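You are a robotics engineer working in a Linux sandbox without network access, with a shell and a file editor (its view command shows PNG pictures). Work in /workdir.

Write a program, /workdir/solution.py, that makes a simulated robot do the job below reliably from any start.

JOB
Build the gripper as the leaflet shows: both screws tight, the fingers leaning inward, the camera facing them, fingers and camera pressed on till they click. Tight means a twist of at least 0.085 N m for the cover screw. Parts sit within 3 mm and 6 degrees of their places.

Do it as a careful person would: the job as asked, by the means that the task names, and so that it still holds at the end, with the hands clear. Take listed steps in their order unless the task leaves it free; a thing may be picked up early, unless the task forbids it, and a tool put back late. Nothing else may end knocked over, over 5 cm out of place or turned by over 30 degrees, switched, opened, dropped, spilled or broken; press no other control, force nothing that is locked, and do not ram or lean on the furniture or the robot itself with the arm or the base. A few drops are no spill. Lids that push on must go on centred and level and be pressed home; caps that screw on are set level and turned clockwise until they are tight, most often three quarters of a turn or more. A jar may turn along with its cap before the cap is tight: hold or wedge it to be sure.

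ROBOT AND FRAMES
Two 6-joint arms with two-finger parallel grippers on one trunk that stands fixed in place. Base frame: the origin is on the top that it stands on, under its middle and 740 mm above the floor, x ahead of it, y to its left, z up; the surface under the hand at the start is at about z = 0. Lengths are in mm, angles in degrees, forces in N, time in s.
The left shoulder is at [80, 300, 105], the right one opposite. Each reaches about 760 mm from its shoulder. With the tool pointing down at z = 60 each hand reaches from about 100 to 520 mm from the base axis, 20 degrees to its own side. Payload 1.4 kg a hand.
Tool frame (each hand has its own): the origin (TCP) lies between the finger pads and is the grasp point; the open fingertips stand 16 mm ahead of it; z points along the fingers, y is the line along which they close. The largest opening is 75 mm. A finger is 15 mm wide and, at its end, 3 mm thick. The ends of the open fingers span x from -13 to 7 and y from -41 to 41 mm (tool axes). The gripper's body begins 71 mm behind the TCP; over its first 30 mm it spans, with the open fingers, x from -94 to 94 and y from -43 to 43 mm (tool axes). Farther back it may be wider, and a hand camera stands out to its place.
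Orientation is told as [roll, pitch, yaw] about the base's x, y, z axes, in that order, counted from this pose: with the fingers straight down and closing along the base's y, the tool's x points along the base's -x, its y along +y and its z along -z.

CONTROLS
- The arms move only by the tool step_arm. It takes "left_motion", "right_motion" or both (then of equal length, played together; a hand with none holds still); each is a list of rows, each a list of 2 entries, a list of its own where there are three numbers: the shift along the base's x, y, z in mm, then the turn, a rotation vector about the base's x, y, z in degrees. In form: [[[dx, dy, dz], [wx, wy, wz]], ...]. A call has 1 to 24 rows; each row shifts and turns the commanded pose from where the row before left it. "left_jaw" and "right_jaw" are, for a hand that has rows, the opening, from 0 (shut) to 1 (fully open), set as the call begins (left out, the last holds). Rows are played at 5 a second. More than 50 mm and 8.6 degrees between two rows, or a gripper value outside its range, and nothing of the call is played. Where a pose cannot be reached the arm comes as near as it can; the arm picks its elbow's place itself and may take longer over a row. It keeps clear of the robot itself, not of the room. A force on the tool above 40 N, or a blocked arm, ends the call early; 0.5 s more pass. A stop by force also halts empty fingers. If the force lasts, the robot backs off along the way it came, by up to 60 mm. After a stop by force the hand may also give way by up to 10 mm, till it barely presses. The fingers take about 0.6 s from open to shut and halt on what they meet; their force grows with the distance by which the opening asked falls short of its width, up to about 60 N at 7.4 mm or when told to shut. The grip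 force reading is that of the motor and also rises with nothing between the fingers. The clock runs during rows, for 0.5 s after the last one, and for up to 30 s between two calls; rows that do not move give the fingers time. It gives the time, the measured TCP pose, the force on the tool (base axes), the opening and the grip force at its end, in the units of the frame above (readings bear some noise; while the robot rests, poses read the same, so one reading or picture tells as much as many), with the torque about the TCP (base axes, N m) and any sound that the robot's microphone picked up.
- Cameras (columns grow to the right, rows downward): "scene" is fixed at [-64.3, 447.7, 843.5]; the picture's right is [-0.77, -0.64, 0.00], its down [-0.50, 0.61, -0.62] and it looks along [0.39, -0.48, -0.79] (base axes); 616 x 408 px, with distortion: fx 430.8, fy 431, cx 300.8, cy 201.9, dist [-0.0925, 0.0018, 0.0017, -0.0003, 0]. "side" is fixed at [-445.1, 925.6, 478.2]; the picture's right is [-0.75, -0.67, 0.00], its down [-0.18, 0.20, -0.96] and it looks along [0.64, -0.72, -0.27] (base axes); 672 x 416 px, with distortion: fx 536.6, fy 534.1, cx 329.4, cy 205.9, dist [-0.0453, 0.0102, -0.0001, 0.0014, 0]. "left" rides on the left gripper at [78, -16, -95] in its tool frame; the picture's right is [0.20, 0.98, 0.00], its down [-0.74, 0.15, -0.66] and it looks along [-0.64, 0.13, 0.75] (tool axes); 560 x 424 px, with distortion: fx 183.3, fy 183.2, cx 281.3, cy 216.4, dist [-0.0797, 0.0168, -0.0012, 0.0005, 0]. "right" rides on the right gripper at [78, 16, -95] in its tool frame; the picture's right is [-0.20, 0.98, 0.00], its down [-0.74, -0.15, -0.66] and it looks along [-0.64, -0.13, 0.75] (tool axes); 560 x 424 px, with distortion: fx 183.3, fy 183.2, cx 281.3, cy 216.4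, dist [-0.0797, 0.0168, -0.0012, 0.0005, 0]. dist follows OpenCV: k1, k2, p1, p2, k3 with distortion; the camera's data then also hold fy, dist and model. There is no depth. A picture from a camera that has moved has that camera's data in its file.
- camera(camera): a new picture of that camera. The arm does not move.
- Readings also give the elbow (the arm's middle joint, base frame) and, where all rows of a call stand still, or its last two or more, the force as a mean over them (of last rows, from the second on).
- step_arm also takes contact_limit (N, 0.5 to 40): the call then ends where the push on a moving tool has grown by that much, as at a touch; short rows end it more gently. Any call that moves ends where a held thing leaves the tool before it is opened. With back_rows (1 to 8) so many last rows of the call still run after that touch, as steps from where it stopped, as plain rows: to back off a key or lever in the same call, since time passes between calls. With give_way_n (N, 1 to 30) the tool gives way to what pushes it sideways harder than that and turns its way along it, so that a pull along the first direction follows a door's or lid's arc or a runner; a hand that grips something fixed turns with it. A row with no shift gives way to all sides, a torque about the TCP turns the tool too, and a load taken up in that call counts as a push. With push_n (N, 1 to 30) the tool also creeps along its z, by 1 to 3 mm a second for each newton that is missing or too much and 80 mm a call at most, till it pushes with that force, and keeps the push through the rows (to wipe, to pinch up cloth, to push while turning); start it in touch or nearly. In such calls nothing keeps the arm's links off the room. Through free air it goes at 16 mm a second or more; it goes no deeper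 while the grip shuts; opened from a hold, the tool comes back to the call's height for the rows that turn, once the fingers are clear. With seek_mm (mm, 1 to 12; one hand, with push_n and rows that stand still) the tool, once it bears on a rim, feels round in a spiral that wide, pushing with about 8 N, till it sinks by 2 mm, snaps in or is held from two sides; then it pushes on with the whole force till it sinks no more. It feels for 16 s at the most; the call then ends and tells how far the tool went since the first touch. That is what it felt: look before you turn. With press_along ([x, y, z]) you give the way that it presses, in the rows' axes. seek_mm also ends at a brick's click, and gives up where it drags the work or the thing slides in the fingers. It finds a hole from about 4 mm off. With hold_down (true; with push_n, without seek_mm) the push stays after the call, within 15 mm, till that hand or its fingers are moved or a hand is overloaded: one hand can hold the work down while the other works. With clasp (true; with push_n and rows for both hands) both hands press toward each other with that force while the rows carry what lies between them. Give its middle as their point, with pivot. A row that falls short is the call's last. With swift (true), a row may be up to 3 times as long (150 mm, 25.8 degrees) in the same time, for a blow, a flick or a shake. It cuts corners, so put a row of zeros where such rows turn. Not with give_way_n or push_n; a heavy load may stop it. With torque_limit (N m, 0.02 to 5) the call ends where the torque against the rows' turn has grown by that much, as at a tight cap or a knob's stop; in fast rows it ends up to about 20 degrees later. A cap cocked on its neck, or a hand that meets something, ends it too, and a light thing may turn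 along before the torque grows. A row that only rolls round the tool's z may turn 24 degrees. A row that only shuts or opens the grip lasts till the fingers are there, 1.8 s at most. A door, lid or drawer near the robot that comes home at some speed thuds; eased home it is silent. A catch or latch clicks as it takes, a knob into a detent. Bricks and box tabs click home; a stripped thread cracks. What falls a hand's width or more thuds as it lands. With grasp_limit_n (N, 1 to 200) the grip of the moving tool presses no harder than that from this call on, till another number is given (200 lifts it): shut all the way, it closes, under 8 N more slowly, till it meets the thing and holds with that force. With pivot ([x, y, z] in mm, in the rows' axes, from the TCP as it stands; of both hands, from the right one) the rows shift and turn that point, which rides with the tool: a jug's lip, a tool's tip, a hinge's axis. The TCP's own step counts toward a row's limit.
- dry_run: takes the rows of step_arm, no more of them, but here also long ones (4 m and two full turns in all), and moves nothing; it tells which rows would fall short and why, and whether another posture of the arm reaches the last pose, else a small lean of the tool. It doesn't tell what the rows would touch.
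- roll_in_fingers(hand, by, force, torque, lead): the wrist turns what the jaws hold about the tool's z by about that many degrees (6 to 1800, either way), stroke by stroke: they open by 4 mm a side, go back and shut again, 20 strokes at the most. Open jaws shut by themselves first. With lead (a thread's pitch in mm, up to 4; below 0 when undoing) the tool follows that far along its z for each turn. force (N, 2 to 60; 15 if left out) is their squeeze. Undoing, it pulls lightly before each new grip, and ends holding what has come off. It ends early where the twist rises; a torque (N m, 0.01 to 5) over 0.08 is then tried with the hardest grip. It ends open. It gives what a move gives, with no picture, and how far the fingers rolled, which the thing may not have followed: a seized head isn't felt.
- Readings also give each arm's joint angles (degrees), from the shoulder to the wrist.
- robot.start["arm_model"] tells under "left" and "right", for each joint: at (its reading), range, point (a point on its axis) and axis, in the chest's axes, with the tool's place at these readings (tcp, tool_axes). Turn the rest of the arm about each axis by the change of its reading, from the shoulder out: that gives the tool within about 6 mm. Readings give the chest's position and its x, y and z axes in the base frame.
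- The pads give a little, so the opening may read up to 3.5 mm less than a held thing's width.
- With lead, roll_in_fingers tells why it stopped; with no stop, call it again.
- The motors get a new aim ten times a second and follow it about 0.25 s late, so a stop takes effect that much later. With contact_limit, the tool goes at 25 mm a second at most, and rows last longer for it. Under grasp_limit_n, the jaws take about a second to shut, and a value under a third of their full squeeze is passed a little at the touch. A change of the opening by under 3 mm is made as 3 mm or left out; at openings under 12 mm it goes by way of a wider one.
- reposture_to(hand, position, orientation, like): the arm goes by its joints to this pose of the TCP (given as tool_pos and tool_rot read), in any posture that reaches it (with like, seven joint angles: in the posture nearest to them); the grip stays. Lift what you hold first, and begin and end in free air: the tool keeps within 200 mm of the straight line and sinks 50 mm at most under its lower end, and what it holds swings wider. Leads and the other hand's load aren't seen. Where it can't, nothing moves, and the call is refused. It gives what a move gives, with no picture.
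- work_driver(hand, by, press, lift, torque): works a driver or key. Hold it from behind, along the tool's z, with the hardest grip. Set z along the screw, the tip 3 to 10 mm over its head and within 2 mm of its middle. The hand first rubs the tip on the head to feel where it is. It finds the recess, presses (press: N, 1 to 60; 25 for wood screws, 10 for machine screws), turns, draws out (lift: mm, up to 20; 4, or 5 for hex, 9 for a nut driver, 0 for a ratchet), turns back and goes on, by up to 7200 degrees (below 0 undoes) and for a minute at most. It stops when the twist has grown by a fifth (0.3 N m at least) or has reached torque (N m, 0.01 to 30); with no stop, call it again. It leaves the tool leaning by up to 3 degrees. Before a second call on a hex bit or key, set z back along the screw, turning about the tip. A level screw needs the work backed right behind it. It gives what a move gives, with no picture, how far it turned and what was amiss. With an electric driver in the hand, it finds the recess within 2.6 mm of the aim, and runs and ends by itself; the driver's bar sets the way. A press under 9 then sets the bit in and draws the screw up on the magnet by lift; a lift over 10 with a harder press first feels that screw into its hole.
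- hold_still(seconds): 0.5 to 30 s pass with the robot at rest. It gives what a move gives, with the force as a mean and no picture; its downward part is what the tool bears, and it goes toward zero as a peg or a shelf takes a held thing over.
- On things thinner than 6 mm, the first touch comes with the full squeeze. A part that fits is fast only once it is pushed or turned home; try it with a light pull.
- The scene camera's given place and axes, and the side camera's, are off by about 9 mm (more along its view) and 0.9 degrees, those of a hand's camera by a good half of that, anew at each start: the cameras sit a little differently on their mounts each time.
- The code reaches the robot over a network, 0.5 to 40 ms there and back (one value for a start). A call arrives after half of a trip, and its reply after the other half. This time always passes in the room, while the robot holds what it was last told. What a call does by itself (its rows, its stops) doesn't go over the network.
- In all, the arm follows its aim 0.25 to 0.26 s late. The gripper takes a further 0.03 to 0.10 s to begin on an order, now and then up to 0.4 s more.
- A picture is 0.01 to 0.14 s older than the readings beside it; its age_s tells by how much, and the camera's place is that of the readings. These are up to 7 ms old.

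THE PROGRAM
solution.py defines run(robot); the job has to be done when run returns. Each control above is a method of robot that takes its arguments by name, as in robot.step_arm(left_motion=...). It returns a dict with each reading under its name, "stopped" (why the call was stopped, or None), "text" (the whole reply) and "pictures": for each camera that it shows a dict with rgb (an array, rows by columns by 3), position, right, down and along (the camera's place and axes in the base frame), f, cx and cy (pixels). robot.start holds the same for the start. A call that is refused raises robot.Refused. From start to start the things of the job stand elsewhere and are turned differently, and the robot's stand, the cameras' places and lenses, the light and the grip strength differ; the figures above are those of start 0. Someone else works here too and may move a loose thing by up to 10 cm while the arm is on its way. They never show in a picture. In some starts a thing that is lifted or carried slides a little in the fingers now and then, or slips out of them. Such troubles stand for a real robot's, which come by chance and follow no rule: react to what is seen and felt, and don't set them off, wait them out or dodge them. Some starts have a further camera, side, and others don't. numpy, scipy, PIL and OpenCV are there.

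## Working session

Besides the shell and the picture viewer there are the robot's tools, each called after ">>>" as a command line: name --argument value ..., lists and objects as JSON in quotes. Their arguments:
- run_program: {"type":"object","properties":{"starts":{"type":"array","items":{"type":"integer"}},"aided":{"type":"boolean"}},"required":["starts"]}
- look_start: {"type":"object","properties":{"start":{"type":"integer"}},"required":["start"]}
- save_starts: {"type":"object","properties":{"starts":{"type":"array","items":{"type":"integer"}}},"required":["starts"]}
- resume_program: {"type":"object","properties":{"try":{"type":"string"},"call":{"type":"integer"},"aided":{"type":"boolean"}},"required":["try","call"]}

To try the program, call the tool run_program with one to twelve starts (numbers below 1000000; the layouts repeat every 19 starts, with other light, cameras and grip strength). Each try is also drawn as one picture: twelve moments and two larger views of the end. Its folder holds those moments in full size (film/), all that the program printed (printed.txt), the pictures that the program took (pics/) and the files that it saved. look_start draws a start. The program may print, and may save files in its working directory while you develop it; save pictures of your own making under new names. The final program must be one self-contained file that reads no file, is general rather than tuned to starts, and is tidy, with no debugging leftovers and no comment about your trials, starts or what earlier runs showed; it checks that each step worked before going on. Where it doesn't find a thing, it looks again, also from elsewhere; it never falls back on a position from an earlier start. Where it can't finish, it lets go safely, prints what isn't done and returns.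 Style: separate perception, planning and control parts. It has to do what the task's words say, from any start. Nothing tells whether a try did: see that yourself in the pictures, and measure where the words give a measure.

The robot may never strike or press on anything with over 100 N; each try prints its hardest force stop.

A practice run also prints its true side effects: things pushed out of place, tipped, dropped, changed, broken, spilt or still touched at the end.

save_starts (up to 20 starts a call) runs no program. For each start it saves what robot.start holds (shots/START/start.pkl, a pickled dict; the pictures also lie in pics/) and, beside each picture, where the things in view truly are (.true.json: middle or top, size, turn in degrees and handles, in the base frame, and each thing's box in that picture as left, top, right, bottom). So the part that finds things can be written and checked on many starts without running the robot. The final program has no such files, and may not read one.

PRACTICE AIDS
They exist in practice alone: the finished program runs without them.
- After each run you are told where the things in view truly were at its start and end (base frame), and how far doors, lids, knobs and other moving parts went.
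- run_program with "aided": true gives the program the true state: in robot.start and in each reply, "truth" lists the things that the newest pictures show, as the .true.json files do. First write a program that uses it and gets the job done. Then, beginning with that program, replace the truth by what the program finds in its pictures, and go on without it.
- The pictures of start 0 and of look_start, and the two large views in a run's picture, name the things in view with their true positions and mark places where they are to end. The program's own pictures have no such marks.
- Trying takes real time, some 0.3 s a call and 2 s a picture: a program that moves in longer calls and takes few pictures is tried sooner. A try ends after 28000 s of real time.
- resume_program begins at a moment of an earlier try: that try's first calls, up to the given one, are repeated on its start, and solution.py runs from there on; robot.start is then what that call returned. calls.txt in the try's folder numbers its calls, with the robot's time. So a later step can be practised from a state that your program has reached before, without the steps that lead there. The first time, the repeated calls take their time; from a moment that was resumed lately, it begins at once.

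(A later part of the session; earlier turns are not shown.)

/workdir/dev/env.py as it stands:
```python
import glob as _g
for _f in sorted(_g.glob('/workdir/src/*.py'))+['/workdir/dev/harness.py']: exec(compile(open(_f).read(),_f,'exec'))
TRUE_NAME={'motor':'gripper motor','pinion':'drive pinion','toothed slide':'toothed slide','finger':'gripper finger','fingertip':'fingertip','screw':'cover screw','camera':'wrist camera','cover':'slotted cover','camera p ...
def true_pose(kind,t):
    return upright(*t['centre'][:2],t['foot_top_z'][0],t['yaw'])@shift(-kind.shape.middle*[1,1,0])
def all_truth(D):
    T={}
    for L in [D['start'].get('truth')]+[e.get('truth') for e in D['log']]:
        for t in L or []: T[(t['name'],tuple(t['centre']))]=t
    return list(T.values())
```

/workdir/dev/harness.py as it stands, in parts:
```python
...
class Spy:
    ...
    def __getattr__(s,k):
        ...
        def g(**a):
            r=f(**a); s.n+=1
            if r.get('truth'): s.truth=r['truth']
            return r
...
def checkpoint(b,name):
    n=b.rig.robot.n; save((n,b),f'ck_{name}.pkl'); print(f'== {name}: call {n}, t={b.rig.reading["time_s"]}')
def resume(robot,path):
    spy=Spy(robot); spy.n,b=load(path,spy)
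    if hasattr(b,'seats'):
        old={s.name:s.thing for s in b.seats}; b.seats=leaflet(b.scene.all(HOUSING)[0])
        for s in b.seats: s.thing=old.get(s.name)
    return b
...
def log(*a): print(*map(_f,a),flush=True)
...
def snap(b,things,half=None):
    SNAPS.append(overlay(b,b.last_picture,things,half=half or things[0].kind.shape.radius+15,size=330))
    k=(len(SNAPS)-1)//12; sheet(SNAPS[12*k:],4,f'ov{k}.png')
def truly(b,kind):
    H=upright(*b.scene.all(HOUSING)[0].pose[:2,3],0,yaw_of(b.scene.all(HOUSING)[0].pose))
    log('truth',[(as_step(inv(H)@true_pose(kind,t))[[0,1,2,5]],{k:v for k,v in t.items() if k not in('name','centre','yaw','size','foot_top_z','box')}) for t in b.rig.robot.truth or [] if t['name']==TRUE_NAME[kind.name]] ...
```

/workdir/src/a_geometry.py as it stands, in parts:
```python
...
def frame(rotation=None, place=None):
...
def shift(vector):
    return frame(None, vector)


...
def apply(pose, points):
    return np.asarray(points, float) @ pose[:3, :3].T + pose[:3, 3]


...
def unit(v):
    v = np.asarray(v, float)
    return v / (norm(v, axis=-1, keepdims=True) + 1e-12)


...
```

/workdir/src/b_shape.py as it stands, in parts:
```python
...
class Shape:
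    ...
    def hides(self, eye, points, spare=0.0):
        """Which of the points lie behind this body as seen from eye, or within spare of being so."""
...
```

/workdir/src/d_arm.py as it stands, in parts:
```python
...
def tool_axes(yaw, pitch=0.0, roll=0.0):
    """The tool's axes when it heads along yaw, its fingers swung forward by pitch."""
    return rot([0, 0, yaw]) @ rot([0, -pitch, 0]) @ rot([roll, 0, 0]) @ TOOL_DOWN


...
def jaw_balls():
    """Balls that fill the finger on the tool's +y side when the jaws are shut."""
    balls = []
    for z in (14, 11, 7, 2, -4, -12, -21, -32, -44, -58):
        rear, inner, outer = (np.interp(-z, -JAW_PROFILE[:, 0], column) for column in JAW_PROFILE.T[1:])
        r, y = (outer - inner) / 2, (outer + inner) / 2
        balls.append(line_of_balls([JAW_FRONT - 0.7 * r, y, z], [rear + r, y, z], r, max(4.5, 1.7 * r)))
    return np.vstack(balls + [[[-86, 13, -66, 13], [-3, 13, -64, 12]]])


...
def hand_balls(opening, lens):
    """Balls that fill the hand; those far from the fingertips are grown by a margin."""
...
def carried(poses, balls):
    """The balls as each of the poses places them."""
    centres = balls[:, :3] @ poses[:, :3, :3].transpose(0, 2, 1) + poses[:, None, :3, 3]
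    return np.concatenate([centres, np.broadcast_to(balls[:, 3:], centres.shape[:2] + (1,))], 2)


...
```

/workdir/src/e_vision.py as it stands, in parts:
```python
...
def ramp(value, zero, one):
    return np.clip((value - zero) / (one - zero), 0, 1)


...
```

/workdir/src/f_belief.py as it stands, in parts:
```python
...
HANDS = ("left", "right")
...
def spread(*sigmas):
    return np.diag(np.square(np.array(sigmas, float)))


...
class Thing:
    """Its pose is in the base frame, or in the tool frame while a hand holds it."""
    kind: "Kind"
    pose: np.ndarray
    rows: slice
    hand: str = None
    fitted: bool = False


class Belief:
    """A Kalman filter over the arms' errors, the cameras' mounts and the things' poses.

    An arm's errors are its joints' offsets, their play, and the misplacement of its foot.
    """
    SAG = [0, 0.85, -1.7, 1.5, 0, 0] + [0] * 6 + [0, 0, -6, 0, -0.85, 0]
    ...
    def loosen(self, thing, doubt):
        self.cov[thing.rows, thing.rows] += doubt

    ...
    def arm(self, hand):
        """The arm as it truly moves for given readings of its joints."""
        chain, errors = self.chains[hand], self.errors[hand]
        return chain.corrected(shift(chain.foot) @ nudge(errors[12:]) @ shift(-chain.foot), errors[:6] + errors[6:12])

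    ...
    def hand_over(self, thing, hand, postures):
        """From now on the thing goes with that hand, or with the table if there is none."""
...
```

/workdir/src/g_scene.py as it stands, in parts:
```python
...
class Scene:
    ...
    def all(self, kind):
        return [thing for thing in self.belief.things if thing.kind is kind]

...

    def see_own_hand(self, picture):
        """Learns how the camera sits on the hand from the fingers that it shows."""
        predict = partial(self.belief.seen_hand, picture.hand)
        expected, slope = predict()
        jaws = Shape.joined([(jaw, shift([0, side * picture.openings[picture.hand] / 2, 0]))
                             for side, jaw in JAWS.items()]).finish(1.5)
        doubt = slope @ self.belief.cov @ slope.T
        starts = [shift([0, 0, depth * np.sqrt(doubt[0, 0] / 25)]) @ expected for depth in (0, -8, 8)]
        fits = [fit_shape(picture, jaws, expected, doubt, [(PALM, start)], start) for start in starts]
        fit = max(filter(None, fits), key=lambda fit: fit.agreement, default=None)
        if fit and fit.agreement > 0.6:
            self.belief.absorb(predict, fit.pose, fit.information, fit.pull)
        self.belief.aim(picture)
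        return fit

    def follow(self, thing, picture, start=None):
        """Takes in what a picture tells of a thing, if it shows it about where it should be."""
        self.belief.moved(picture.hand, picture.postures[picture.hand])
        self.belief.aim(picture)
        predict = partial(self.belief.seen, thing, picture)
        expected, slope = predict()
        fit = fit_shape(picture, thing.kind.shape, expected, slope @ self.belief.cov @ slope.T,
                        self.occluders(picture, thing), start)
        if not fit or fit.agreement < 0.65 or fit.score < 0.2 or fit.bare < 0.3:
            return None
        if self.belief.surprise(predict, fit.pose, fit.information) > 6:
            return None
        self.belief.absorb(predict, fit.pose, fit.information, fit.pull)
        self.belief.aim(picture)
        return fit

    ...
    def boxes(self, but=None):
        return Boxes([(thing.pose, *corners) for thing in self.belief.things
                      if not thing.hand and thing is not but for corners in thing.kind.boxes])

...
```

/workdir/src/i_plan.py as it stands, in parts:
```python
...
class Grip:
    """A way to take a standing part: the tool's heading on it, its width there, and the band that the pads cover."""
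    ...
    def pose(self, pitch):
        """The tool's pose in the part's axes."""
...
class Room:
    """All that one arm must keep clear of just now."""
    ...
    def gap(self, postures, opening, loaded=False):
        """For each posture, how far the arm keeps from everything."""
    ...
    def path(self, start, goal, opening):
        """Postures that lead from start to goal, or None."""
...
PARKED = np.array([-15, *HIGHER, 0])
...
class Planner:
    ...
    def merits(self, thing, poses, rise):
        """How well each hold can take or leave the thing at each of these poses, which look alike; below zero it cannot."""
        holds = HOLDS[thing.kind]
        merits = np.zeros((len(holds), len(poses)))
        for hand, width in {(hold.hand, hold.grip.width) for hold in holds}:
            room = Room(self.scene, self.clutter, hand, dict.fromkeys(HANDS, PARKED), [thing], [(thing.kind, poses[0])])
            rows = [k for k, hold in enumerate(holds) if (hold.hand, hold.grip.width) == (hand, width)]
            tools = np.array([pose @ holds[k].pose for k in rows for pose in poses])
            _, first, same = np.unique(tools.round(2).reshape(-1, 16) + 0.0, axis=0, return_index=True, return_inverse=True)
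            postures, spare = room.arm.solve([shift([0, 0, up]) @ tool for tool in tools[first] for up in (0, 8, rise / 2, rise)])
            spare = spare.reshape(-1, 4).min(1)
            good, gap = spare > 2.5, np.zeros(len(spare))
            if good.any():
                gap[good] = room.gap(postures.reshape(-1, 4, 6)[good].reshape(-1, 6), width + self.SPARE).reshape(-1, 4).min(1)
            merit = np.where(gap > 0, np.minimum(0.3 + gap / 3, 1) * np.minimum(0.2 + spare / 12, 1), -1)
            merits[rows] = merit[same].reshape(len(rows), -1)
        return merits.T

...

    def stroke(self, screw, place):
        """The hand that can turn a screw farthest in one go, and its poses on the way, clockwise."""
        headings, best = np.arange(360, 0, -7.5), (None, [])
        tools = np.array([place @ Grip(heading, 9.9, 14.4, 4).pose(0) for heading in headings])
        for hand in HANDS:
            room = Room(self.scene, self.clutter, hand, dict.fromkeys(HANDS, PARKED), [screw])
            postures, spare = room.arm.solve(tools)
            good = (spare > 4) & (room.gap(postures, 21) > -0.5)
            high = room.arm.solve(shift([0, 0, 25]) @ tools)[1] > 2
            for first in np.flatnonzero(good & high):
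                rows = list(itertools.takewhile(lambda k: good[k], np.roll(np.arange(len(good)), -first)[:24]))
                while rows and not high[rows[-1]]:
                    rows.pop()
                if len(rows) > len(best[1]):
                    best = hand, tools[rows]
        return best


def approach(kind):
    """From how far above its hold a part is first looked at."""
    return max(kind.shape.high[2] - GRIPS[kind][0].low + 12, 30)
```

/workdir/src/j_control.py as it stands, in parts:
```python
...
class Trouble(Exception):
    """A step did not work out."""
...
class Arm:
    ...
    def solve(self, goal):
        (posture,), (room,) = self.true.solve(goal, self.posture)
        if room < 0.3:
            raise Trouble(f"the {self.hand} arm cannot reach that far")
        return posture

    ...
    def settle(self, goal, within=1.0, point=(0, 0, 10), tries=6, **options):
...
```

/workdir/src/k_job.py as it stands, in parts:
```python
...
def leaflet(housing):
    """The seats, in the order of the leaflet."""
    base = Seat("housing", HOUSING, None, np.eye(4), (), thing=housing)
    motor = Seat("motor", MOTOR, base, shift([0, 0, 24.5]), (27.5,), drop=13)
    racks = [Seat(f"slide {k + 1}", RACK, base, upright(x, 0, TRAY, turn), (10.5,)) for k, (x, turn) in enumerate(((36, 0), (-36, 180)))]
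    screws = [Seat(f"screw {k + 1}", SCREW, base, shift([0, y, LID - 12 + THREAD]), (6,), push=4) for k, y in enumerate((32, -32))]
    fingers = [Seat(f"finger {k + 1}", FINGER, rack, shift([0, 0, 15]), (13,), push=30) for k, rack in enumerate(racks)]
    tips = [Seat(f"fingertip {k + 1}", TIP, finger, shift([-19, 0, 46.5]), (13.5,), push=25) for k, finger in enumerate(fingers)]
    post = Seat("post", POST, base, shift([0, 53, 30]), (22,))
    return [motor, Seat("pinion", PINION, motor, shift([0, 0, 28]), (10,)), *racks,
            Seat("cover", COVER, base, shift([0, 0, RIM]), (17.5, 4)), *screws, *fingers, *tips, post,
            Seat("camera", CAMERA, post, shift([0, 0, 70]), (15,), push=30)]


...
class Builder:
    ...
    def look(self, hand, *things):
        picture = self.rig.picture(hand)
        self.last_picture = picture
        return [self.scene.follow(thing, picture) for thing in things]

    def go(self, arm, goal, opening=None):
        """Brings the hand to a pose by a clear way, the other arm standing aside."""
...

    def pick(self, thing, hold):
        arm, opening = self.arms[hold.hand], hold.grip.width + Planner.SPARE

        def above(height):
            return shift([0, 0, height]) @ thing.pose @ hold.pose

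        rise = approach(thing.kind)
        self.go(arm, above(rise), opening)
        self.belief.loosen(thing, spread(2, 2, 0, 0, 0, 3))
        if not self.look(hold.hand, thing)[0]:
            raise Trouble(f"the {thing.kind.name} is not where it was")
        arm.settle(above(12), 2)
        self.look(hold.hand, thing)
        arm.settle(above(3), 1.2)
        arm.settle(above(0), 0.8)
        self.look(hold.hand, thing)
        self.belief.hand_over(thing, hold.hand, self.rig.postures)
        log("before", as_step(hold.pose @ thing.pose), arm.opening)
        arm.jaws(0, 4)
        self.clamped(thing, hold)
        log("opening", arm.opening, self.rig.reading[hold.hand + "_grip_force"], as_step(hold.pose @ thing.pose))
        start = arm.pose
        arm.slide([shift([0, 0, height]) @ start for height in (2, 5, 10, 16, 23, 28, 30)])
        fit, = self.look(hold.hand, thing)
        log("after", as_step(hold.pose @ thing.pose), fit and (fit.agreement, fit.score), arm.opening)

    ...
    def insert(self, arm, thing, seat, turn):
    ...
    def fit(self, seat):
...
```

```bash
cd /workdir; cat > dev/d1.py <<'E'
from env import *
b=resume(type('R',(),dict(start=None,Refused=None)),'/workdir/runs/022_start0/ck_screw1.pkl')
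t=b.scene.all(SCREW)[1]
log(inv(b.scene.all(HOUSING)[0].pose)@t.pose[:,3])
for hand in HANDS:
  room=Room(b.scene,b.planner.clutter,hand,dict.fromkeys(HANDS,PARKED),[t],[(SCREW,t.pose)])
  for yaw in(0,180):
   for pitch in (-20,-10,0,10,20):
    T=t.pose@Grip(yaw,9.9,12.8,5,False,3).pose(pitch); out=[]
    for up in(0,15,30):
        T2=shift([0,0,up])@T
        q,r=room.arm.solve(T2); balls=carried(T2[None],hand_balls(19,room.lens)); g=room.boxes.gap(balls)[0]
        out+=[r[0],room.gap(q,19)[0]]
    log(hand,yaw,pitch,np.array(out),hand_balls(19,room.lens)[g.argmin()])
E
cd dev; python3 d1.py
```

```text
[44.24 38.00 7.98 1.00]
left 0 -20 [-99.00 -4.77 -99.00 2.15 -99.00 2.69] [5.55 11.00 14.00 1.50]
left 0 -10 [-7.74 1.62 -99.00 -1.12 -99.00 -7.39] [5.55 11.00 14.00 1.50]
left 0 0 [12.45 -0.66 8.77 1.27 4.69 2.24] [4.83 12.02 2.00 2.62]
left 0 10 [25.37 -6.96 22.09 -2.13 18.65 1.26] [4.56 12.72 -4.00 3.29]
left 0 20 [36.82 -9.61 33.67 -4.33 30.43 -0.32] [4.56 -12.72 -4.00 3.29]
left 180 -20 [-6.00 -21.80 -6.03 -9.92 -6.06 -5.06] [-14.43 12.72 -4.00 3.51]
left 180 -10 [-99.00 -18.39 -99.00 -8.76 -99.00 -5.02] [-6.15 -11.60 7.00 2.10]
left 180 0 [-99.00 -15.43 -99.00 -9.52 -99.00 -5.37] [-6.62 11.26 11.00 1.76]
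left 180 10 [-99.00 -14.30 -99.00 -7.43 -99.00 -4.71] [-6.62 -11.26 11.00 1.76]
left 180 20 [-99.00 -13.12 -99.00 -7.99 -99.00 -4.44] [-6.62 -11.26 11.00 1.76]
right 0 -20 [-99.00 -27.61 -99.00 1.82 -99.00 14.94] [5.55 11.00 14.00 1.50]
right 0 -10 [2.11 1.62 -1.71 1.62 -6.08 1.63] [5.55 11.00 14.00 1.50]
right 0 0 [16.57 -0.66 13.28 1.27 9.81 2.24] [4.83 12.02 2.00 2.62]
right 0 10 [28.78 -6.96 25.60 -2.13 22.33 1.27] [4.56 12.72 -4.00 3.29]
right 0 20 [40.28 -9.61 37.12 -4.33 33.90 -0.32] [4.56 -12.72 -4.00 3.29]
right 180 -20 [-99.00 -21.12 -99.00 -9.69 -99.00 -5.76] [-14.43 12.72 -4.00 3.51]
right 180 -10 [-99.00 -18.22 -99.00 -7.92 -99.00 -4.69] [-6.15 -11.60 7.00 2.10]
right 180 0 [-99.00 -15.44 -99.00 -7.87 -99.00 -4.31] [-6.62 11.26 11.00 1.76]
right 180 10 [-99.00 -11.50 -99.00 -7.28 -99.00 -5.01] [-6.62 -11.26 11.00 1.76]
right 180 20 [-99.00 -10.12 -99.00 -5.64 -99.00 -4.71] [-6.62 -11.26 11.00 1.76]
```

```bash
cd /workdir; sed -i 's/JAW_FRONT - 0.7 \* r/JAW_FRONT - 0.85 * r/' src/d_arm.py; sed -i 's/^PITCHES = .*/PITCHES = (-20, -10, -4, 2, 10, 20, 30, 38)/; s/np.where(gap > 0, np.minimum(0.3 + gap \/ 3, 1)/np.where(gap > -0.6, np.minimum(0.25 + gap \/ 3, 1)/; s/good, gap = spare > 2.5, np.zeros(len(spare))/good, gap = spare > 2.5, np.full(len(spare), -1.0)/' src/i_plan.py
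cat > solution.py <<'E'
import sys; sys.path.insert(0,'/workdir/dev')
from env import *
def run(robot):
    b=resume(robot,'/workdir/runs/022_start0/ck_screw1.pkl')
    for seat in b.seats[6:9]:
        b.fit(seat); truly(b,seat.kind); checkpoint(b,seat.name.replace(' ',''))
E
```

```text
(no output)
```

>>> resume_program --try "022_start0" --call 295 --aided true

```text
start 0: the program crashed; ended at 541 s after 3 calls; force stops 0; side effects: none; picture: runs/023_start0/film.png
truly, at the start (base frame, mm): gripper motor middle [380.0, 358.0, 19.0], turned -7.0 degrees; drive pinion middle [140.0, 89.0, 5.0], turned -9.0 degrees; toothed slide middle [242.0, 30.0, 14.0], turned -165.0 degrees; toothed slide middle [410.0, 124.0, 14.0], turned -12.0 degrees; slotted cover middle [281.0, 237.0, 8.0], turned 162.0 degrees; fingertip middle [450.0, 7.0, 12.0], turned -83.0 degrees; fingertip middle [496.0, -232.0, 12.0], turned 116.0 degrees; camera post middle [389.0, -215.0, 47.0], turned -98.0 degrees; cover screw middle [368.0, -25.0, 17.0], turned -172.0 degrees; cover screw middle [327.0, -348.0, 9.0], turned 89.0 degrees; gripper finger middle [407.0, 221.0, 30.0], turned 158.0 degrees; gripper finger middle [252.0, -217.0, 30.0], turned 128.0 degrees; wrist camera middle [122.0, -187.0, 17.0], turned -36.0 degrees; t-handle hex key middle [382.0, -260.0, 57.0], turned -98.0 degrees; tool holder middle [391.0, -200.0, 13.0], turned -98.0 degrees; parts bin middle [605.0, 370.0, 63.0], turned -90.0 degrees
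truly, at the end (base frame, mm): toothed slide middle [322.0, 7.0, 66.0], turned -90.0 degrees; toothed slide middle [338.0, 33.0, 66.0], turned 90.0 degrees; slotted cover middle [330.0, 20.0, 71.0], turned -90.0 degrees; fingertip middle [450.0, 7.0, 12.0], turned -83.0 degrees; fingertip middle [496.0, -232.0, 12.0], turned 116.0 degrees; camera post middle [389.0, -215.0, 47.0], turned -98.0 degrees; cover screw middle [362.0, 20.0, 64.0], turned 83.0 degrees; gripper finger middle [407.0, 221.0, 30.0], turned 158.0 degrees; gripper finger middle [252.0, -217.0, 30.0], turned 128.0 degrees; wrist camera middle [122.0, -187.0, 17.0], turned -36.0 degrees; tool holder middle [391.0, -200.0, 13.0], turned -98.0 degrees; t-handle hex key middle [382.0, -260.0, 57.0], turned -98.0 degrees; leaflet middle [619.0, 20.0, 133.0], turned -90.0 degrees; parts bin middle [605.0, 370.0, 63.0], turned -90.0 degrees; parts bin middle [605.0, 530.0, 63.0], turned -88.0 degrees
screw 2 0.32 right Grip(yaw=360, width=9.9, low=12.8, bite=5, flat=False, lip=3) 0.60 30
Traceback (most recent call last):
  File "solution.py", line 6, in run
    b.fit(seat); truly(b,seat.kind); checkpoint(b,seat.name.replace(' ',''))
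    ~~~~~^^^^^^
  File "/workdir/src/k_job.py", line 191, in fit
    self.pick(thing, hold)
    ~~~~~~~~~^^^^^^^^^^^^^
  File "/workdir/src/k_job.py", line 102, in pick
    raise Trouble(f"the {thing.kind.name} is not where it was")
env.Trouble: the screw is not where it was
```

```bash
cd /workdir; ls runs/023_start0/pics; python3 -c "
import cv2,glob
f=sorted(glob.glob('runs/023_start0/pics/*right.png'))[-1]; im=cv2.imread(f); cv2.imwrite('/tmp/a.png',cv2.resize(im,None,fx=2,fy=2,interpolation=cv2.INTER_CUBIC))"
```

```text
341_left.json
341_left.png
344_right.json
344_right.png
```

View /tmp/a.png

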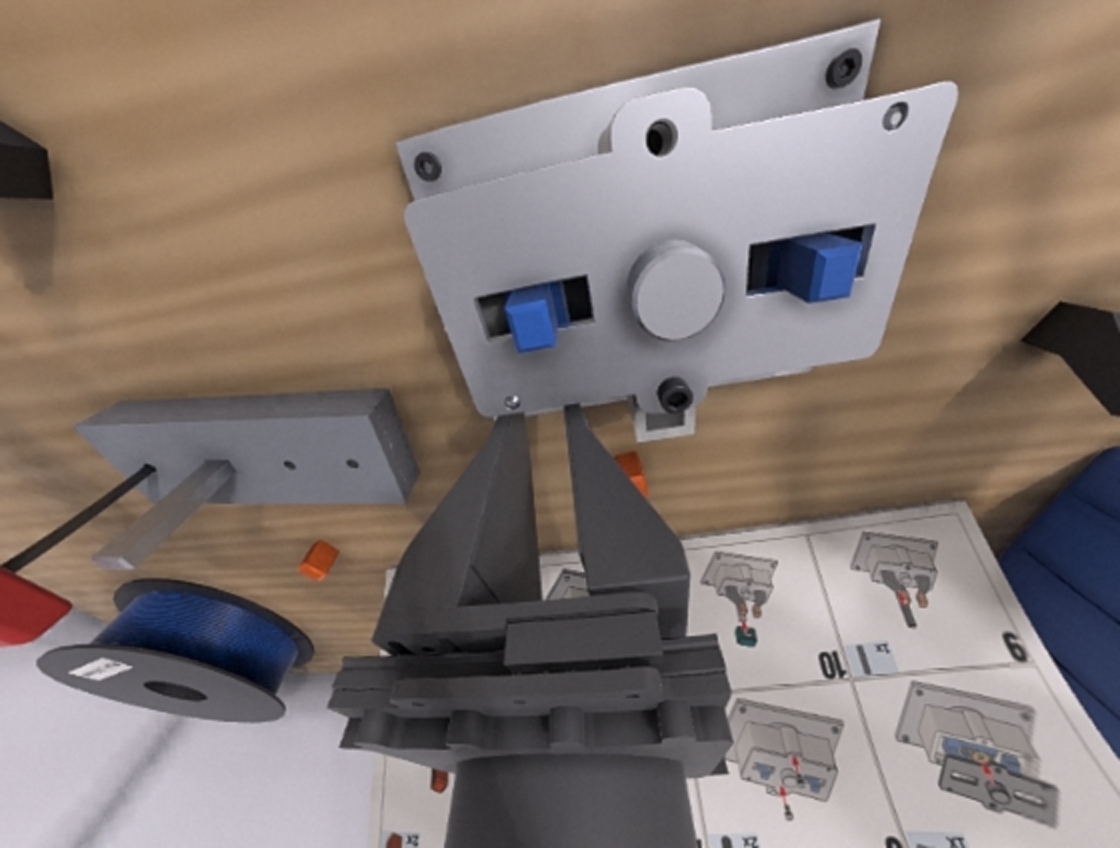

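```bash
cd /workdir; python3 - <<'E'
p='src/g_scene.py'; s=open(p).read()
s=s.replace('''    def see_own_hand(''','''    def bared(self, eye, points, but=None):
        """Which of the points no thing on the table hides from there."""
        bare = np.ones(len(points), bool)
        for thing in self.belief.things:
            if thing is not but and not thing.hand:
                into = inv(thing.pose)
                bare &= ~thing.kind.shape.hides(apply(into, eye), apply(into, points), 2)
        return bare

    def see_own_hand(''')
open(p,'w').write(s)

p='src/i_plan.py'; s=open(p).read()
s=s.replace('''    def stroke(self''','''    def viewpoints(self, points, but=None, hands=HANDS):
        """Hands and tool poses that show the points from near by, the best first and the next from other sides."""
        middle, found = points.mean(0), []
        stands = itertools.product(range(0, 360, 30), (5, 20, 35), (60, 90, 130))
        tools = np.array([frame(tool_axes(yaw, pitch), middle) @ shift([0, 0, -back]) for yaw, pitch, back in stands])
        for hand in hands:
            room = Room(self.scene, self.clutter, hand, dict.fromkeys(HANDS, PARKED))
            postures, spare = room.arm.solve(tools)
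            for tool in tools[(spare > 3) & (room.gap(postures, 45) > 12)]:
                eye = apply(tool, room.lens)
                found.append([self.scene.bared(eye, points, but).mean() / norm(eye - middle), unit(eye - middle), hand, tool])
        while found:
            _, side, hand, tool = found.pop(int(np.argmax([view[0] for view in found])))
            yield hand, tool
            for view in found:
                view[0] *= 0.3 + 0.7 * ramp(norm(view[1] - side), 0, 0.8)

    def stroke(self''')
open(p,'w').write(s)

p='src/f_belief.py'; s=open(p).read()
s=s.replace('''    fitted: bool = False
''','''    fitted: bool = False

    @property
    def points(self):
        """A few points spread over it."""
        points = self.kind.shape.point
        return apply(self.pose, points[::len(points) // 24 + 1])
''')
open(p,'w').write(s)

p='src/k_job.py'; s=open(p).read()
a=s.index('        rise = approach(thing.kind)'); b=s.index('        self.belief.hand_over(thing, hold.hand')
s=s[:a]+'''        rise, housing = approach(thing.kind), self.scene.all(HOUSING)[0]
        self.belief.loosen(thing, spread(2, 2, 0, 0, 0, 3))
        hidden = self.scene.bared(apply(above(rise), self.belief.mounts[hold.hand][:3, 3]), thing.points, thing).mean() < 0.6
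        if hidden and not self.inspect(thing, 2):
            raise Trouble(f"the {thing.kind.name} is not where it was")
        self.go(arm, above(rise), opening)
        if not self.look(hold.hand, housing, thing)[1] and not hidden:
            raise Trouble(f"the {thing.kind.name} is not where it was")
        arm.settle(above(12), 2)
        self.look(hold.hand, housing, thing)
        arm.settle(above(3), 1.2)
        arm.settle(above(0), 0.8)
        self.look(hold.hand, housing, thing)
'''+s[b:]
s=s.replace('''    def pick(self''','''    def inspect(self, thing, times=1):
        """Looks at a thing from near by, from several sides if need be; tells whether it is where it should be."""
        seen = 0
        for hand, tool in itertools.islice(self.planner.viewpoints(thing.points, thing), times + 1):
            self.go(self.arms[hand], tool, 45)
            seen += bool(self.look(hand, self.scene.all(HOUSING)[0], thing)[1])
            snap(self, [thing])
            if seen == times:
                break
        return seen > 0

    def pick(self''')
open(p,'w').write(s)
E
```

```text
(no output)
```

>>> resume_program --try "022_start0" --call 295 --aided true

```text
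start 0: the program ran to its end; ended at 930 s after 215 calls; force stops 0; side effects: none; picture: runs/024_start0/film.png
truly, at the start (base frame, mm): gripper motor middle [380.0, 358.0, 19.0], turned -7.0 degrees; drive pinion middle [140.0, 89.0, 5.0], turned -9.0 degrees; toothed slide middle [242.0, 30.0, 14.0], turned -165.0 degrees; toothed slide middle [410.0, 124.0, 14.0], turned -12.0 degrees; slotted cover middle [281.0, 237.0, 8.0], turned 162.0 degrees; fingertip middle [450.0, 7.0, 12.0], turned -83.0 degrees; fingertip middle [496.0, -232.0, 12.0], turned 116.0 degrees; camera post middle [389.0, -215.0, 47.0], turned -98.0 degrees; cover screw middle [368.0, -25.0, 17.0], turned -172.0 degrees; cover screw middle [327.0, -348.0, 9.0], turned 89.0 degrees; gripper finger middle [407.0, 221.0, 30.0], turned 158.0 degrees; gripper finger middle [252.0, -217.0, 30.0], turned 128.0 degrees; wrist camera middle [122.0, -187.0, 17.0], turned -36.0 degrees; t-handle hex key middle [382.0, -260.0, 57.0], turned -98.0 degrees; tool holder middle [391.0, -200.0, 13.0], turned -98.0 degrees; parts bin middle [605.0, 370.0, 63.0], turned -90.0 degrees
truly, at the end (base frame, mm): toothed slide middle [338.0, 32.0, 66.0], turned 90.0 degrees; slotted cover middle [330.0, 20.0, 71.0], turned -90.0 degrees; fingertip middle [450.0, 7.0, 12.0], turned -83.0 degrees; fingertip middle [496.0, -232.0, 12.0], turned 116.0 degrees; camera post middle [389.0, -215.0, 47.0], turned -98.0 degrees; cover screw middle [298.0, 20.0, 64.0], turned 93.0 degrees; cover screw middle [362.0, 20.0, 64.0], turned 83.0 degrees; gripper finger middle [330.0, 48.0, 98.0], turned 90.0 degrees; gripper finger middle [330.0, -8.0, 98.0], turned -90.0 degrees; wrist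 camera middle [122.0, -187.0, 17.0], turned -36.0 degrees; t-handle hex key middle [382.0, -260.0, 57.0], turned -98.0 degrees; tool holder middle [391.0, -200.0, 13.0], turned -98.0 degrees; leaflet middle [619.0, 20.0, 133.0], turned -90.0 degrees; filament spool middle [615.0, -450.0, 31.0], turned -71.0 degrees; parts bin middle [605.0, 370.0, 63.0], turned -90.0 degrees
0.11] [0.57 0.31 0.66 0.43 0.59 0.38]
tried [0.33 0.44] [-0.08 0.82] [-0.33 0.56 11.60 0.31 0.40 -0.15] [1.10 0.87 4.52]
seen (0.91,None,None) [-0.12 0.10 14.84 0.03 -0.03 -0.11] [0.57 0.31 0.66 0.43 0.59 0.38]
tried [-0.77 -0.14] [-0.35 0.87] [-0.59 -0.23 11.65 0.32 0.18 -0.07] [1.65 1.60 4.50]
seen (0.91,None,None) [0.43 -1.18 15.12 0.02 0.16 0.15] [0.57 0.31 0.66 0.43 0.59 0.39]
tried [0.80 -0.51] [-0.28 0.83] [0.89 -0.83 7.14 0.21 0.27 -0.08] [-0.38 -0.07 0.11]
down [-0.05 0.21 1.33 0.02 0.17 -0.05] [0.73 0.57 3.96] ()
push 4.29 [-0.01 -0.12 1.02 -0.08 0.06 -0.03] [0.43 0.32 4.23] ()
push 8.57 [-0.57 -0.64 0.20 -0.17 -0.04 0.09] [-0.36 -0.59 7.59] ()
push 12.86 [-0.47 -0.93 -0.30 -0.17 -0.04 0.09] [0.62 0.42 12.44] ()
push 17.14 [-0.07 -1.13 -1.80 -0.27 -0.04 0.10] [0.19 -0.54 15.95] ()
push 21.43 [-0.20 -1.56 -2.40 -0.37 0.05 0.12] [0.26 0.05 21.82] ()
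push 25.71 [0.58 -2.26 -3.92 -0.76 -0.15 0.09] [-0.52 -1.27 24.61] ()
push 30.00 [0.88 -3.34 -8.56 -1.24 -0.67 0.17] [-0.14 -0.61 27.70] ()
relaxed [0.13 0.00 -0.37 -0.38 0.26 0.03] [-0.60 -0.90 3.00]
left (0.92,0.80) [-0.04 -0.35 -0.40 0.34 0.00 -0.04] ()
truth (([-204.37 70.27 0.00 -111.91],{'tilt': 0}),([34.36 0.14 68.00 0.09],{'tilt': 0}))
== finger1: call 479, t=884.0
finger 2 0.97 left Grip(yaw=180, width=22.1, low=4, bite=14, flat=True, lip=0.0) 0.97 0
before [0.34 -0.43 0.30 -0.01 0.08 -0.13] 31.50
opening 21.30 59.50 [0.34 -0.00 0.30 -0.01 0.08 -0.13]
after [0.26 -0.06 0.46 0.08 0.10 -0.07] (0.78,0.73) 21.30
seen (0.93,None,None) [1.41 -1.44 24.39 0.09 -0.24 0.30]
seen (0.91,None,0.67) [-0.39 -0.00 15.66 0.08 -0.22 0.01] [0.49 0.41 0.55 0.47 0.56 0.50]
tried [0.00 0.00] [0.00 0.00] [-0.06 -0.40 5.82 -0.11 -0.01 0.05] [0.70 -0.71 0.08]
down [-0.02 -0.49 0.39 -0.29 0.19 -0.01] [0.81 -0.87 3.13] ()
push 4.29 [0.07 -0.25 -0.00 -0.19 0.19 -0.13] [-0.71 0.51 3.27] ()
push 8.57 [-0.05 0.20 -0.87 -0.01 -0.01 -0.07] [-0.66 0.95 7.27] ()
push 12.86 [-0.15 0.44 -1.26 0.09 -0.02 -0.09] [-0.23 0.44 11.62] ()
push 17.14 [-0.04 0.77 -3.05 0.19 -0.02 -0.10] [-0.19 0.42 15.48] ()
push 21.43 [0.05 1.00 -3.63 0.29 -0.02 -0.02] [-1.12 1.22 19.90] ()
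push 25.71 [1.08 1.43 -5.31 0.38 -0.12 0.06] [-0.79 0.90 23.80] ()
push 30.00 [1.50 2.85 -9.35 0.77 -0.43 -0.12] [-0.23 0.27 27.29] ()
relaxed [0.30 -0.41 -1.14 -0.38 0.40 -0.09] [0.90 -0.40 3.70]
left (0.91,0.72) [-0.01 0.02 -0.23 -0.10 0.13 0.52] ()
truth (([-35.60 -0.01 68.00 -179.89],{'tilt': 0}),([34.40 0.13 68.00 0.11],{'tilt': 0}))
== finger2: call 510, t=930.3
```

```bash
cd /workdir; grep -v '^stroke\|^push' runs/024_start0/printed.txt | head -48 | cut -c1-170; grep stroke runs/024_start0/printed.txt | tail -2; grep -ci "click\|sound" runs/024_start0/calls.txt; sed -n 470,478p runs/024_start0/calls.txt
```

```text
screw 2 0.32 right Grip(yaw=360, width=9.9, low=12.8, bite=5, flat=False, lip=3) 0.60 30
before [0.63 0.64 0.42 0.08 -0.27 -0.07] 18.20
opening 8.70 60.40 [0.63 0.02 0.42 0.08 -0.27 -0.07]
after [0.63 0.02 0.42 0.08 -0.27 -0.07] None 8.70
seen (0.95,0.66) [1.96 0.30 16.82 -0.43 0.03 0.02]
seen (0.97,0.69) [0.16 -0.15 9.12 0.11 -0.25 0.06] [0.31 0.23 0.41 0.21 0.51 5.25]
tried [0.00 0.00] [0.00 0.00] [-0.08 0.96 -0.18 0.21 0.06 -0.15] [1.21 0.70 3.01]
down [0.38 1.16 -0.07 0.20 0.06 -0.15] [0.12 -0.03 0.24] ()
relaxed [-0.02 0.92 -0.09 0.11 -0.05 -0.24] [0.30 0.10 0.30]
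left (0.97,0.73) [-0.01 0.13 -0.39 -0.07 -0.01 -0.01] ()
== loose2: call 332, t=593.0
tight (0.96,0.85) [-0.04 0.05 -0.76 -0.00 -0.01 0.00]
truth (([-0.58 -31.92 55.00 -176.91],{'tilt': 0}),([-0.68 32.08 55.00 173.09],{'tilt': 0}))
== screw2: call 423, t=811.5
finger 1 0.97 right Grip(yaw=180, width=22.1, low=4, bite=14, flat=True, lip=0.0) 0.97 0
before [0.04 -0.28 0.43 -0.04 -0.07 -0.12] 31.50
opening 21.30 59.70 [0.04 -0.01 0.43 -0.04 -0.07 -0.12]
after [-0.11 -0.06 0.32 0.11 -0.10 -0.03] (0.76,0.74) 21.30
seen (0.91,None,None) [-0.26 -1.21 26.18 -0.11 0.50 0.10]
seen (0.91,None,None) [-0.39 -0.86 14.99 -0.10 0.07 0.01] [0.58 0.31 0.66 0.43 0.59 0.39]
tried [0.00 0.00] [0.00 0.00] [0.75 0.96 11.53 0.29 -0.02 -0.07] [1.16 1.30 5.06]
seen (0.90,None,None) [-0.57 -0.54 15.74 -0.10 0.08 0.11] [0.58 0.31 0.66 0.43 0.59 0.39]
tried [-0.00 0.00] [0.30 0.38] [-0.42 0.46 11.77 0.49 0.20 0.00] [1.25 1.21 4.44]
seen (0.90,None,None) [0.21 -0.82 15.85 -0.08 0.09 -0.09] [0.58 0.31 0.66 0.43 0.59 0.39]
tried [0.00 -0.00] [0.13 0.57] [-0.53 0.63 11.98 0.40 0.20 -0.08] [1.36 1.75 4.84]
seen (0.90,None,None) [0.59 -0.11 15.06 0.03 -0.21 -0.11] [0.57 0.31 0.66 0.43 0.59 0.38]
tried [0.33 0.44] [-0.08 0.82] [-0.33 0.56 11.60 0.31 0.40 -0.15] [1.10 0.87 4.52]
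seen (0.91,None,None) [-0.12 0.10 14.84 0.03 -0.03 -0.11] [0.57 0.31 0.66 0.43 0.59 0.38]
tried [-0.77 -0.14] [-0.35 0.87] [-0.59 -0.23 11.65 0.32 0.18 -0.07] [1.65 1.60 4.50]
seen (0.91,None,None) [0.43 -1.18 15.12 0.02 0.16 0.15] [0.57 0.31 0.66 0.43 0.59 0.39]
tried [0.80 -0.51] [-0.28 0.83] [0.89 -0.83 7.14 0.21 0.27 -0.08] [-0.38 -0.07 0.11]
down [-0.05 0.21 1.33 0.02 0.17 -0.05] [0.73 0.57 3.96] ()
relaxed [0.13 0.00 -0.37 -0.38 0.26 0.03] [-0.60 -0.90 3.00]
left (0.92,0.80) [-0.04 -0.35 -0.40 0.34 0.00 -0.04] ()
truth (([-204.37 70.27 0.00 -111.91],{'tilt': 0}),([34.36 0.14 68.00 0.09],{'tilt': 0}))
== finger1: call 479, t=884.0
finger 2 0.97 left Grip(yaw=180, width=22.1, low=4, bite=14, flat=True, lip=0.0) 0.97 0
before [0.34 -0.43 0.30 -0.01 0.08 -0.13] 31.50
opening 21.30 59.50 [0.34 -0.00 0.30 -0.01 0.08 -0.13]
after [0.26 -0.06 0.46 0.08 0.10 -0.07] (0.78,0.73) 21.30
seen (0.93,None,None) [1.41 -1.44 24.39 0.09 -0.24 0.30]
seen (0.91,None,0.67) [-0.39 -0.00 15.66 0.08 -0.22 0.01] [0.49 0.41 0.55 0.47 0.56 0.50]
tried [0.00 0.00] [0.00 0.00] [-0.06 -0.40 5.82 -0.11 -0.01 0.05] [0.70 -0.71 0.08]
down [-0.02 -0.49 0.39 -0.29 0.19 -0.01] [0.81 -0.87 3.13] ()
relaxed [0.30 -0.41 -1.14 -0.38 0.40 -0.09] [0.90 -0.40 3.70]
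left (0.91,0.72) [-0.01 0.02 -0.23 -0.10 0.13 0.52] ()
truth (([-35.60 -0.01 68.00 -179.89],{'tilt': 0}),([34.40 0.13 68.00 0.11],{'tilt': 0}))
== finger2: call 510, t=930.3
stroke 2070.00 False (0.04) [1.30 -1.20 1.20] ()
stroke 2182.50 True (-0.07,0.17,0.25,0.28,0.21) [1.90 -2.30 0.40] ()
0
470 868.5 s step_arm
471 870.2 s step_arm
472 872.0 s step_arm
473 873.9 s step_arm
474 875.7 s step_arm
475 877.6 s step_arm
476 880.4 s step_arm
477 881.7 s step_arm
478 884.0 s step_arm
```

View /workdir/runs/024_start0/ov1.png

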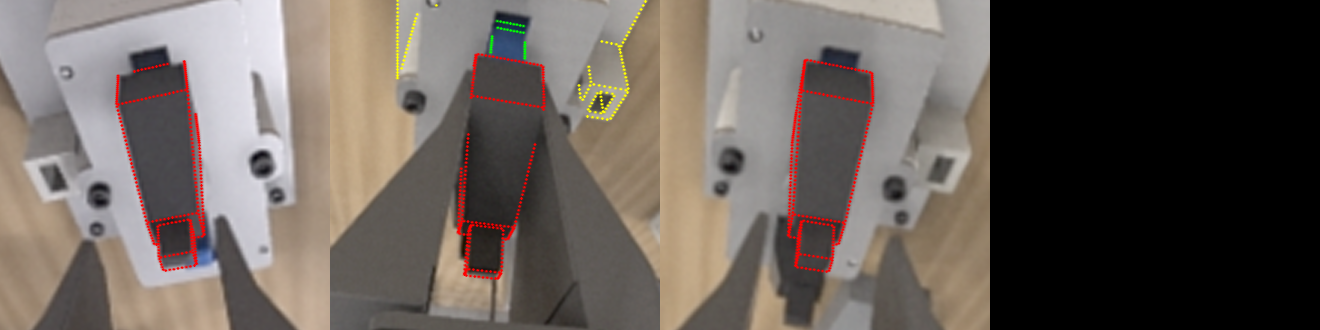

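```bash
cd /workdir; python3 - <<'E'
p='dev/harness.py'; s=open(p).read()
s=s.replace('''            if r.get('truth')''','''            odd={k:v for k,v in r.items() if v and not k.startswith(('left_','right_','left joints','right joints','chest','text','truth','time_s','pictures','taken'))}
            if odd: print('  !',s.n,odd)
            if r.get('truth')''')
open(p,'w').write(s)
p='src/e_vision.py'; s=open(p).read()
open(p,'w').write(s)
p='src/g_scene.py'; s=open(p).read()
s=s.replace("fit.score < 0.2 or fit.bare < 0.3:","fit.score < 0.2 or (fit.bare < 0.3 and not thing.fitted):")
open(p,'w').write(s)
p='src/k_job.py'; s=open(p).read()
s=s.replace("shift([0, 0, 15]), (13,), push=30)","shift([0, 0, 15.5]), (12,), push=30)")
open(p,'w').write(s)
E
cat > solution.py <<'E'
import sys; sys.path.insert(0,'/workdir/dev')
from env import *
def run(robot):
    b=resume(robot,'/workdir/runs/024_start0/ck_finger2.pkl')
    for seat in b.seats[9:]:
        b.fit(seat); truly(b,seat.kind); checkpoint(b,seat.name.replace(' ',''))
E
```

```text
(no output)
```

>>> resume_program --try "024_start0" --call 510 --aided true

```text
start 0: the program crashed; ended at 1044 s after 103 calls; force stops 0; side effects: grip tip1 is still touched; picture: runs/025_start0/film.png
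truly, at the start (base frame, mm): gripper motor middle [380.0, 358.0, 19.0], turned -7.0 degrees; drive pinion middle [140.0, 89.0, 5.0], turned -9.0 degrees; toothed slide middle [242.0, 30.0, 14.0], turned -165.0 degrees; toothed slide middle [410.0, 124.0, 14.0], turned -12.0 degrees; slotted cover middle [281.0, 237.0, 8.0], turned 162.0 degrees; fingertip middle [450.0, 7.0, 12.0], turned -83.0 degrees; fingertip middle [496.0, -232.0, 12.0], turned 116.0 degrees; camera post middle [389.0, -215.0, 47.0], turned -98.0 degrees; cover screw middle [368.0, -25.0, 17.0], turned -172.0 degrees; cover screw middle [327.0, -348.0, 9.0], turned 89.0 degrees; gripper finger middle [407.0, 221.0, 30.0], turned 158.0 degrees; gripper finger middle [252.0, -217.0, 30.0], turned 128.0 degrees; wrist camera middle [122.0, -187.0, 17.0], turned -36.0 degrees; t-handle hex key middle [382.0, -260.0, 57.0], turned -98.0 degrees; tool holder middle [391.0, -200.0, 13.0], turned -98.0 degrees; parts bin middle [605.0, 370.0, 63.0], turned -90.0 degrees
truly, at the end (base frame, mm): toothed slide middle [322.0, 9.0, 66.0], turned -90.0 degrees; toothed slide middle [338.0, 32.0, 66.0], turned 90.0 degrees; slotted cover middle [330.0, 20.0, 71.0], turned -90.0 degrees; fingertip middle [450.0, 7.0, 12.0], turned -83.0 degrees; fingertip middle [329.0, 4.0, 138.0], turned -90.0 degrees; camera post middle [389.0, -215.0, 47.0], turned -98.0 degrees; cover screw middle [298.0, 20.0, 64.0], turned 93.0 degrees; cover screw middle [362.0, 20.0, 64.0], turned 83.0 degrees; gripper finger middle [330.0, 48.0, 98.0], turned 90.0 degrees; gripper finger middle [330.0, -7.0, 98.0], turned -90.0 degrees; wrist camera middle [122.0, -187.0, 17.0], turned -36.0 degrees; tool holder middle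 [391.0, -200.0, 13.0], turned -98.0 degrees; t-handle hex key middle [382.0, -260.0, 57.0], turned -98.0 degrees; leaflet middle [619.0, 20.0, 133.0], turned -90.0 degrees; parts bin middle [605.0, 370.0, 63.0], turned -90.0 degrees; parts bin middle [605.0, 530.0, 63.0], turned -88.0 degrees
54 0.30]
tried [-0.57 -1.09] [-0.77 0.81] [-0.40 -1.64 11.98 0.64 0.59 0.06] [1.54 0.76 3.43]
seen (0.90,0.76,0.92) [1.34 -1.52 15.10 -0.08 0.05 0.26] [0.70 0.21 0.61 0.28 0.53 0.29]
tried [1.27 0.46] [-0.70 0.60] [1.35 1.93 12.21 0.56 0.77 -0.18] [1.03 1.20 3.24]
seen (0.93,0.74,0.91) [0.54 0.19 16.63 -0.03 0.09 -0.18] [0.69 0.21 0.60 0.27 0.52 0.28]
tried [-1.35 0.55] [-0.66 1.18] [-1.36 -0.15 12.29 0.69 0.80 0.14] [1.49 1.43 3.95]
seen (0.90,0.73,0.91) [1.99 -2.08 15.98 0.29 -0.08 -0.05] [0.68 0.21 0.59 0.26 0.50 0.28]
tried [0.66 -1.41] [-0.67 0.90] [0.62 -1.02 12.17 0.74 0.83 -0.02] [1.70 0.88 3.77]
seen (0.90,0.74,0.91) [0.05 -0.38 16.27 0.17 0.21 0.36] [0.68 0.20 0.59 0.26 0.49 0.28]
tried [0.49 1.57] [-0.68 1.06] [0.29 1.67 11.94 0.54 0.62 0.02] [0.53 0.51 2.78]
seen (0.91,0.74,0.92) [0.41 -1.50 15.19 -0.17 -0.01 -0.10] [0.67 0.20 0.58 0.25 0.48 0.27]
tried [-1.50 -0.87] [-0.76 1.10] [-1.66 -1.43 12.14 0.57 0.60 -0.08] [1.59 0.66 3.35]
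seen (0.89,0.72,0.91) [1.34 -2.55 15.88 0.02 -0.12 0.21] [0.66 0.20 0.57 0.25 0.48 0.27]
tried [1.78 -0.39] [-0.82 0.87] [1.35 -0.31 12.09 0.84 0.60 -0.10] [1.08 0.84 3.25]
seen (0.92,0.71,0.91) [0.76 0.86 15.80 0.21 -0.01 -0.17] [0.66 0.19 0.57 0.25 0.47 0.26]
tried [-1.10 1.56] [-1.00 0.91] [-0.94 1.79 12.04 0.39 0.49 -0.14] [1.12 0.94 4.44]
seen (0.91,0.75,0.90) [1.13 -3.38 15.97 -0.14 -0.00 0.04] [0.65 0.20 0.56 0.24 0.46 0.26]
tried [-0.25 -1.97] [-0.93 1.00] [-0.11 -2.16 11.97 0.68 0.81 0.02] [0.71 1.31 3.10]
seen (0.90,0.73,0.91) [1.18 -0.20 15.30 -0.05 -0.02 0.07] [0.65 0.19 0.56 0.24 0.45 0.26]
tried [1.57 1.33] [-0.88 0.92] [2.08 1.20 12.08 0.49 0.50 -0.04] [0.31 0.34 2.17]
seen (0.91,0.72,0.92) [-0.04 0.85 16.66 -0.04 0.06 -0.28] [0.65 0.19 0.56 0.24 0.45 0.25]
tried [-2.13 0.09] [-0.68 0.87] [-2.76 0.15 11.79 0.51 0.57 0.01] [0.89 0.70 0.92]
Traceback (most recent call last):
  File "solution.py", line 6, in run
    b.fit(seat); truly(b,seat.kind); checkpoint(b,seat.name.replace(' ',''))
    ~~~~~^^^^^^
  File "/workdir/src/k_job.py", line 206, in fit
    self.insert(arm, thing, seat, turns[where])
    ~~~~~~~~~~~^^^^^^^^^^^^^^^^^^^^^^^^^^^^^^^^
  File "/workdir/src/k_job.py", line 170, in insert
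    raise Trouble(f"the {seat.name} does not go in")
env.Trouble: the fingertip 1 does not go in
```

```bash
cd /workdir; head -14 runs/025_start0/printed.txt | cut -c1-170
```

```text
fingertip 1 0.90 right Grip(yaw=180, width=18, low=7, bite=14, flat=True, lip=0.0) 0.90 0
before [-0.21 -0.60 -0.23 -0.10 -0.02 0.06] 27.40
opening 16.30 59.80 [-0.21 -0.02 -0.23 -0.10 -0.02 0.06]
after [-0.93 0.01 0.37 -0.09 0.03 0.07] (0.85,0.90) 16.30
seen (0.91,0.85,0.94) [3.75 -0.85 24.30 -0.11 0.24 -0.35]
seen (0.91,0.85,0.92) [0.12 -0.57 16.04 -0.11 -0.26 0.05] [0.82 0.26 0.73 0.37 0.68 0.41]
tried [0.00 0.00] [0.00 0.00] [-1.30 1.68 10.73 0.53 0.56 -0.09] [1.50 1.15 2.79]
seen (0.90,0.86,0.93) [0.02 -1.26 16.28 0.02 -0.12 0.25] [0.79 0.25 0.69 0.35 0.65 0.38]
tried [-0.00 0.00] [-0.52 0.67] [-0.07 1.51 11.89 0.94 0.61 -0.00] [0.94 0.99 3.97]
seen (0.91,0.87,0.92) [0.24 -2.17 15.38 -0.14 -0.09 0.13] [0.76 0.24 0.67 0.33 0.62 0.36]
tried [0.00 -0.00] [-0.55 1.28] [-0.79 0.04 11.97 0.68 0.74 -0.08] [1.06 0.57 3.01]
seen (0.88,0.89,0.92) [0.60 -1.66 15.91 0.06 -0.07 -0.02] [0.74 0.23 0.65 0.32 0.60 0.34]
tried [0.33 0.44] [-0.86 1.29] [0.39 -0.72 12.08 0.70 0.45 -0.06] [0.82 1.18 3.09]
seen (0.90,0.88,0.92) [0.06 -0.55 16.41 -0.01 0.07 -0.07] [0.73 0.22 0.64 0.31 0.58 0.32]
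```

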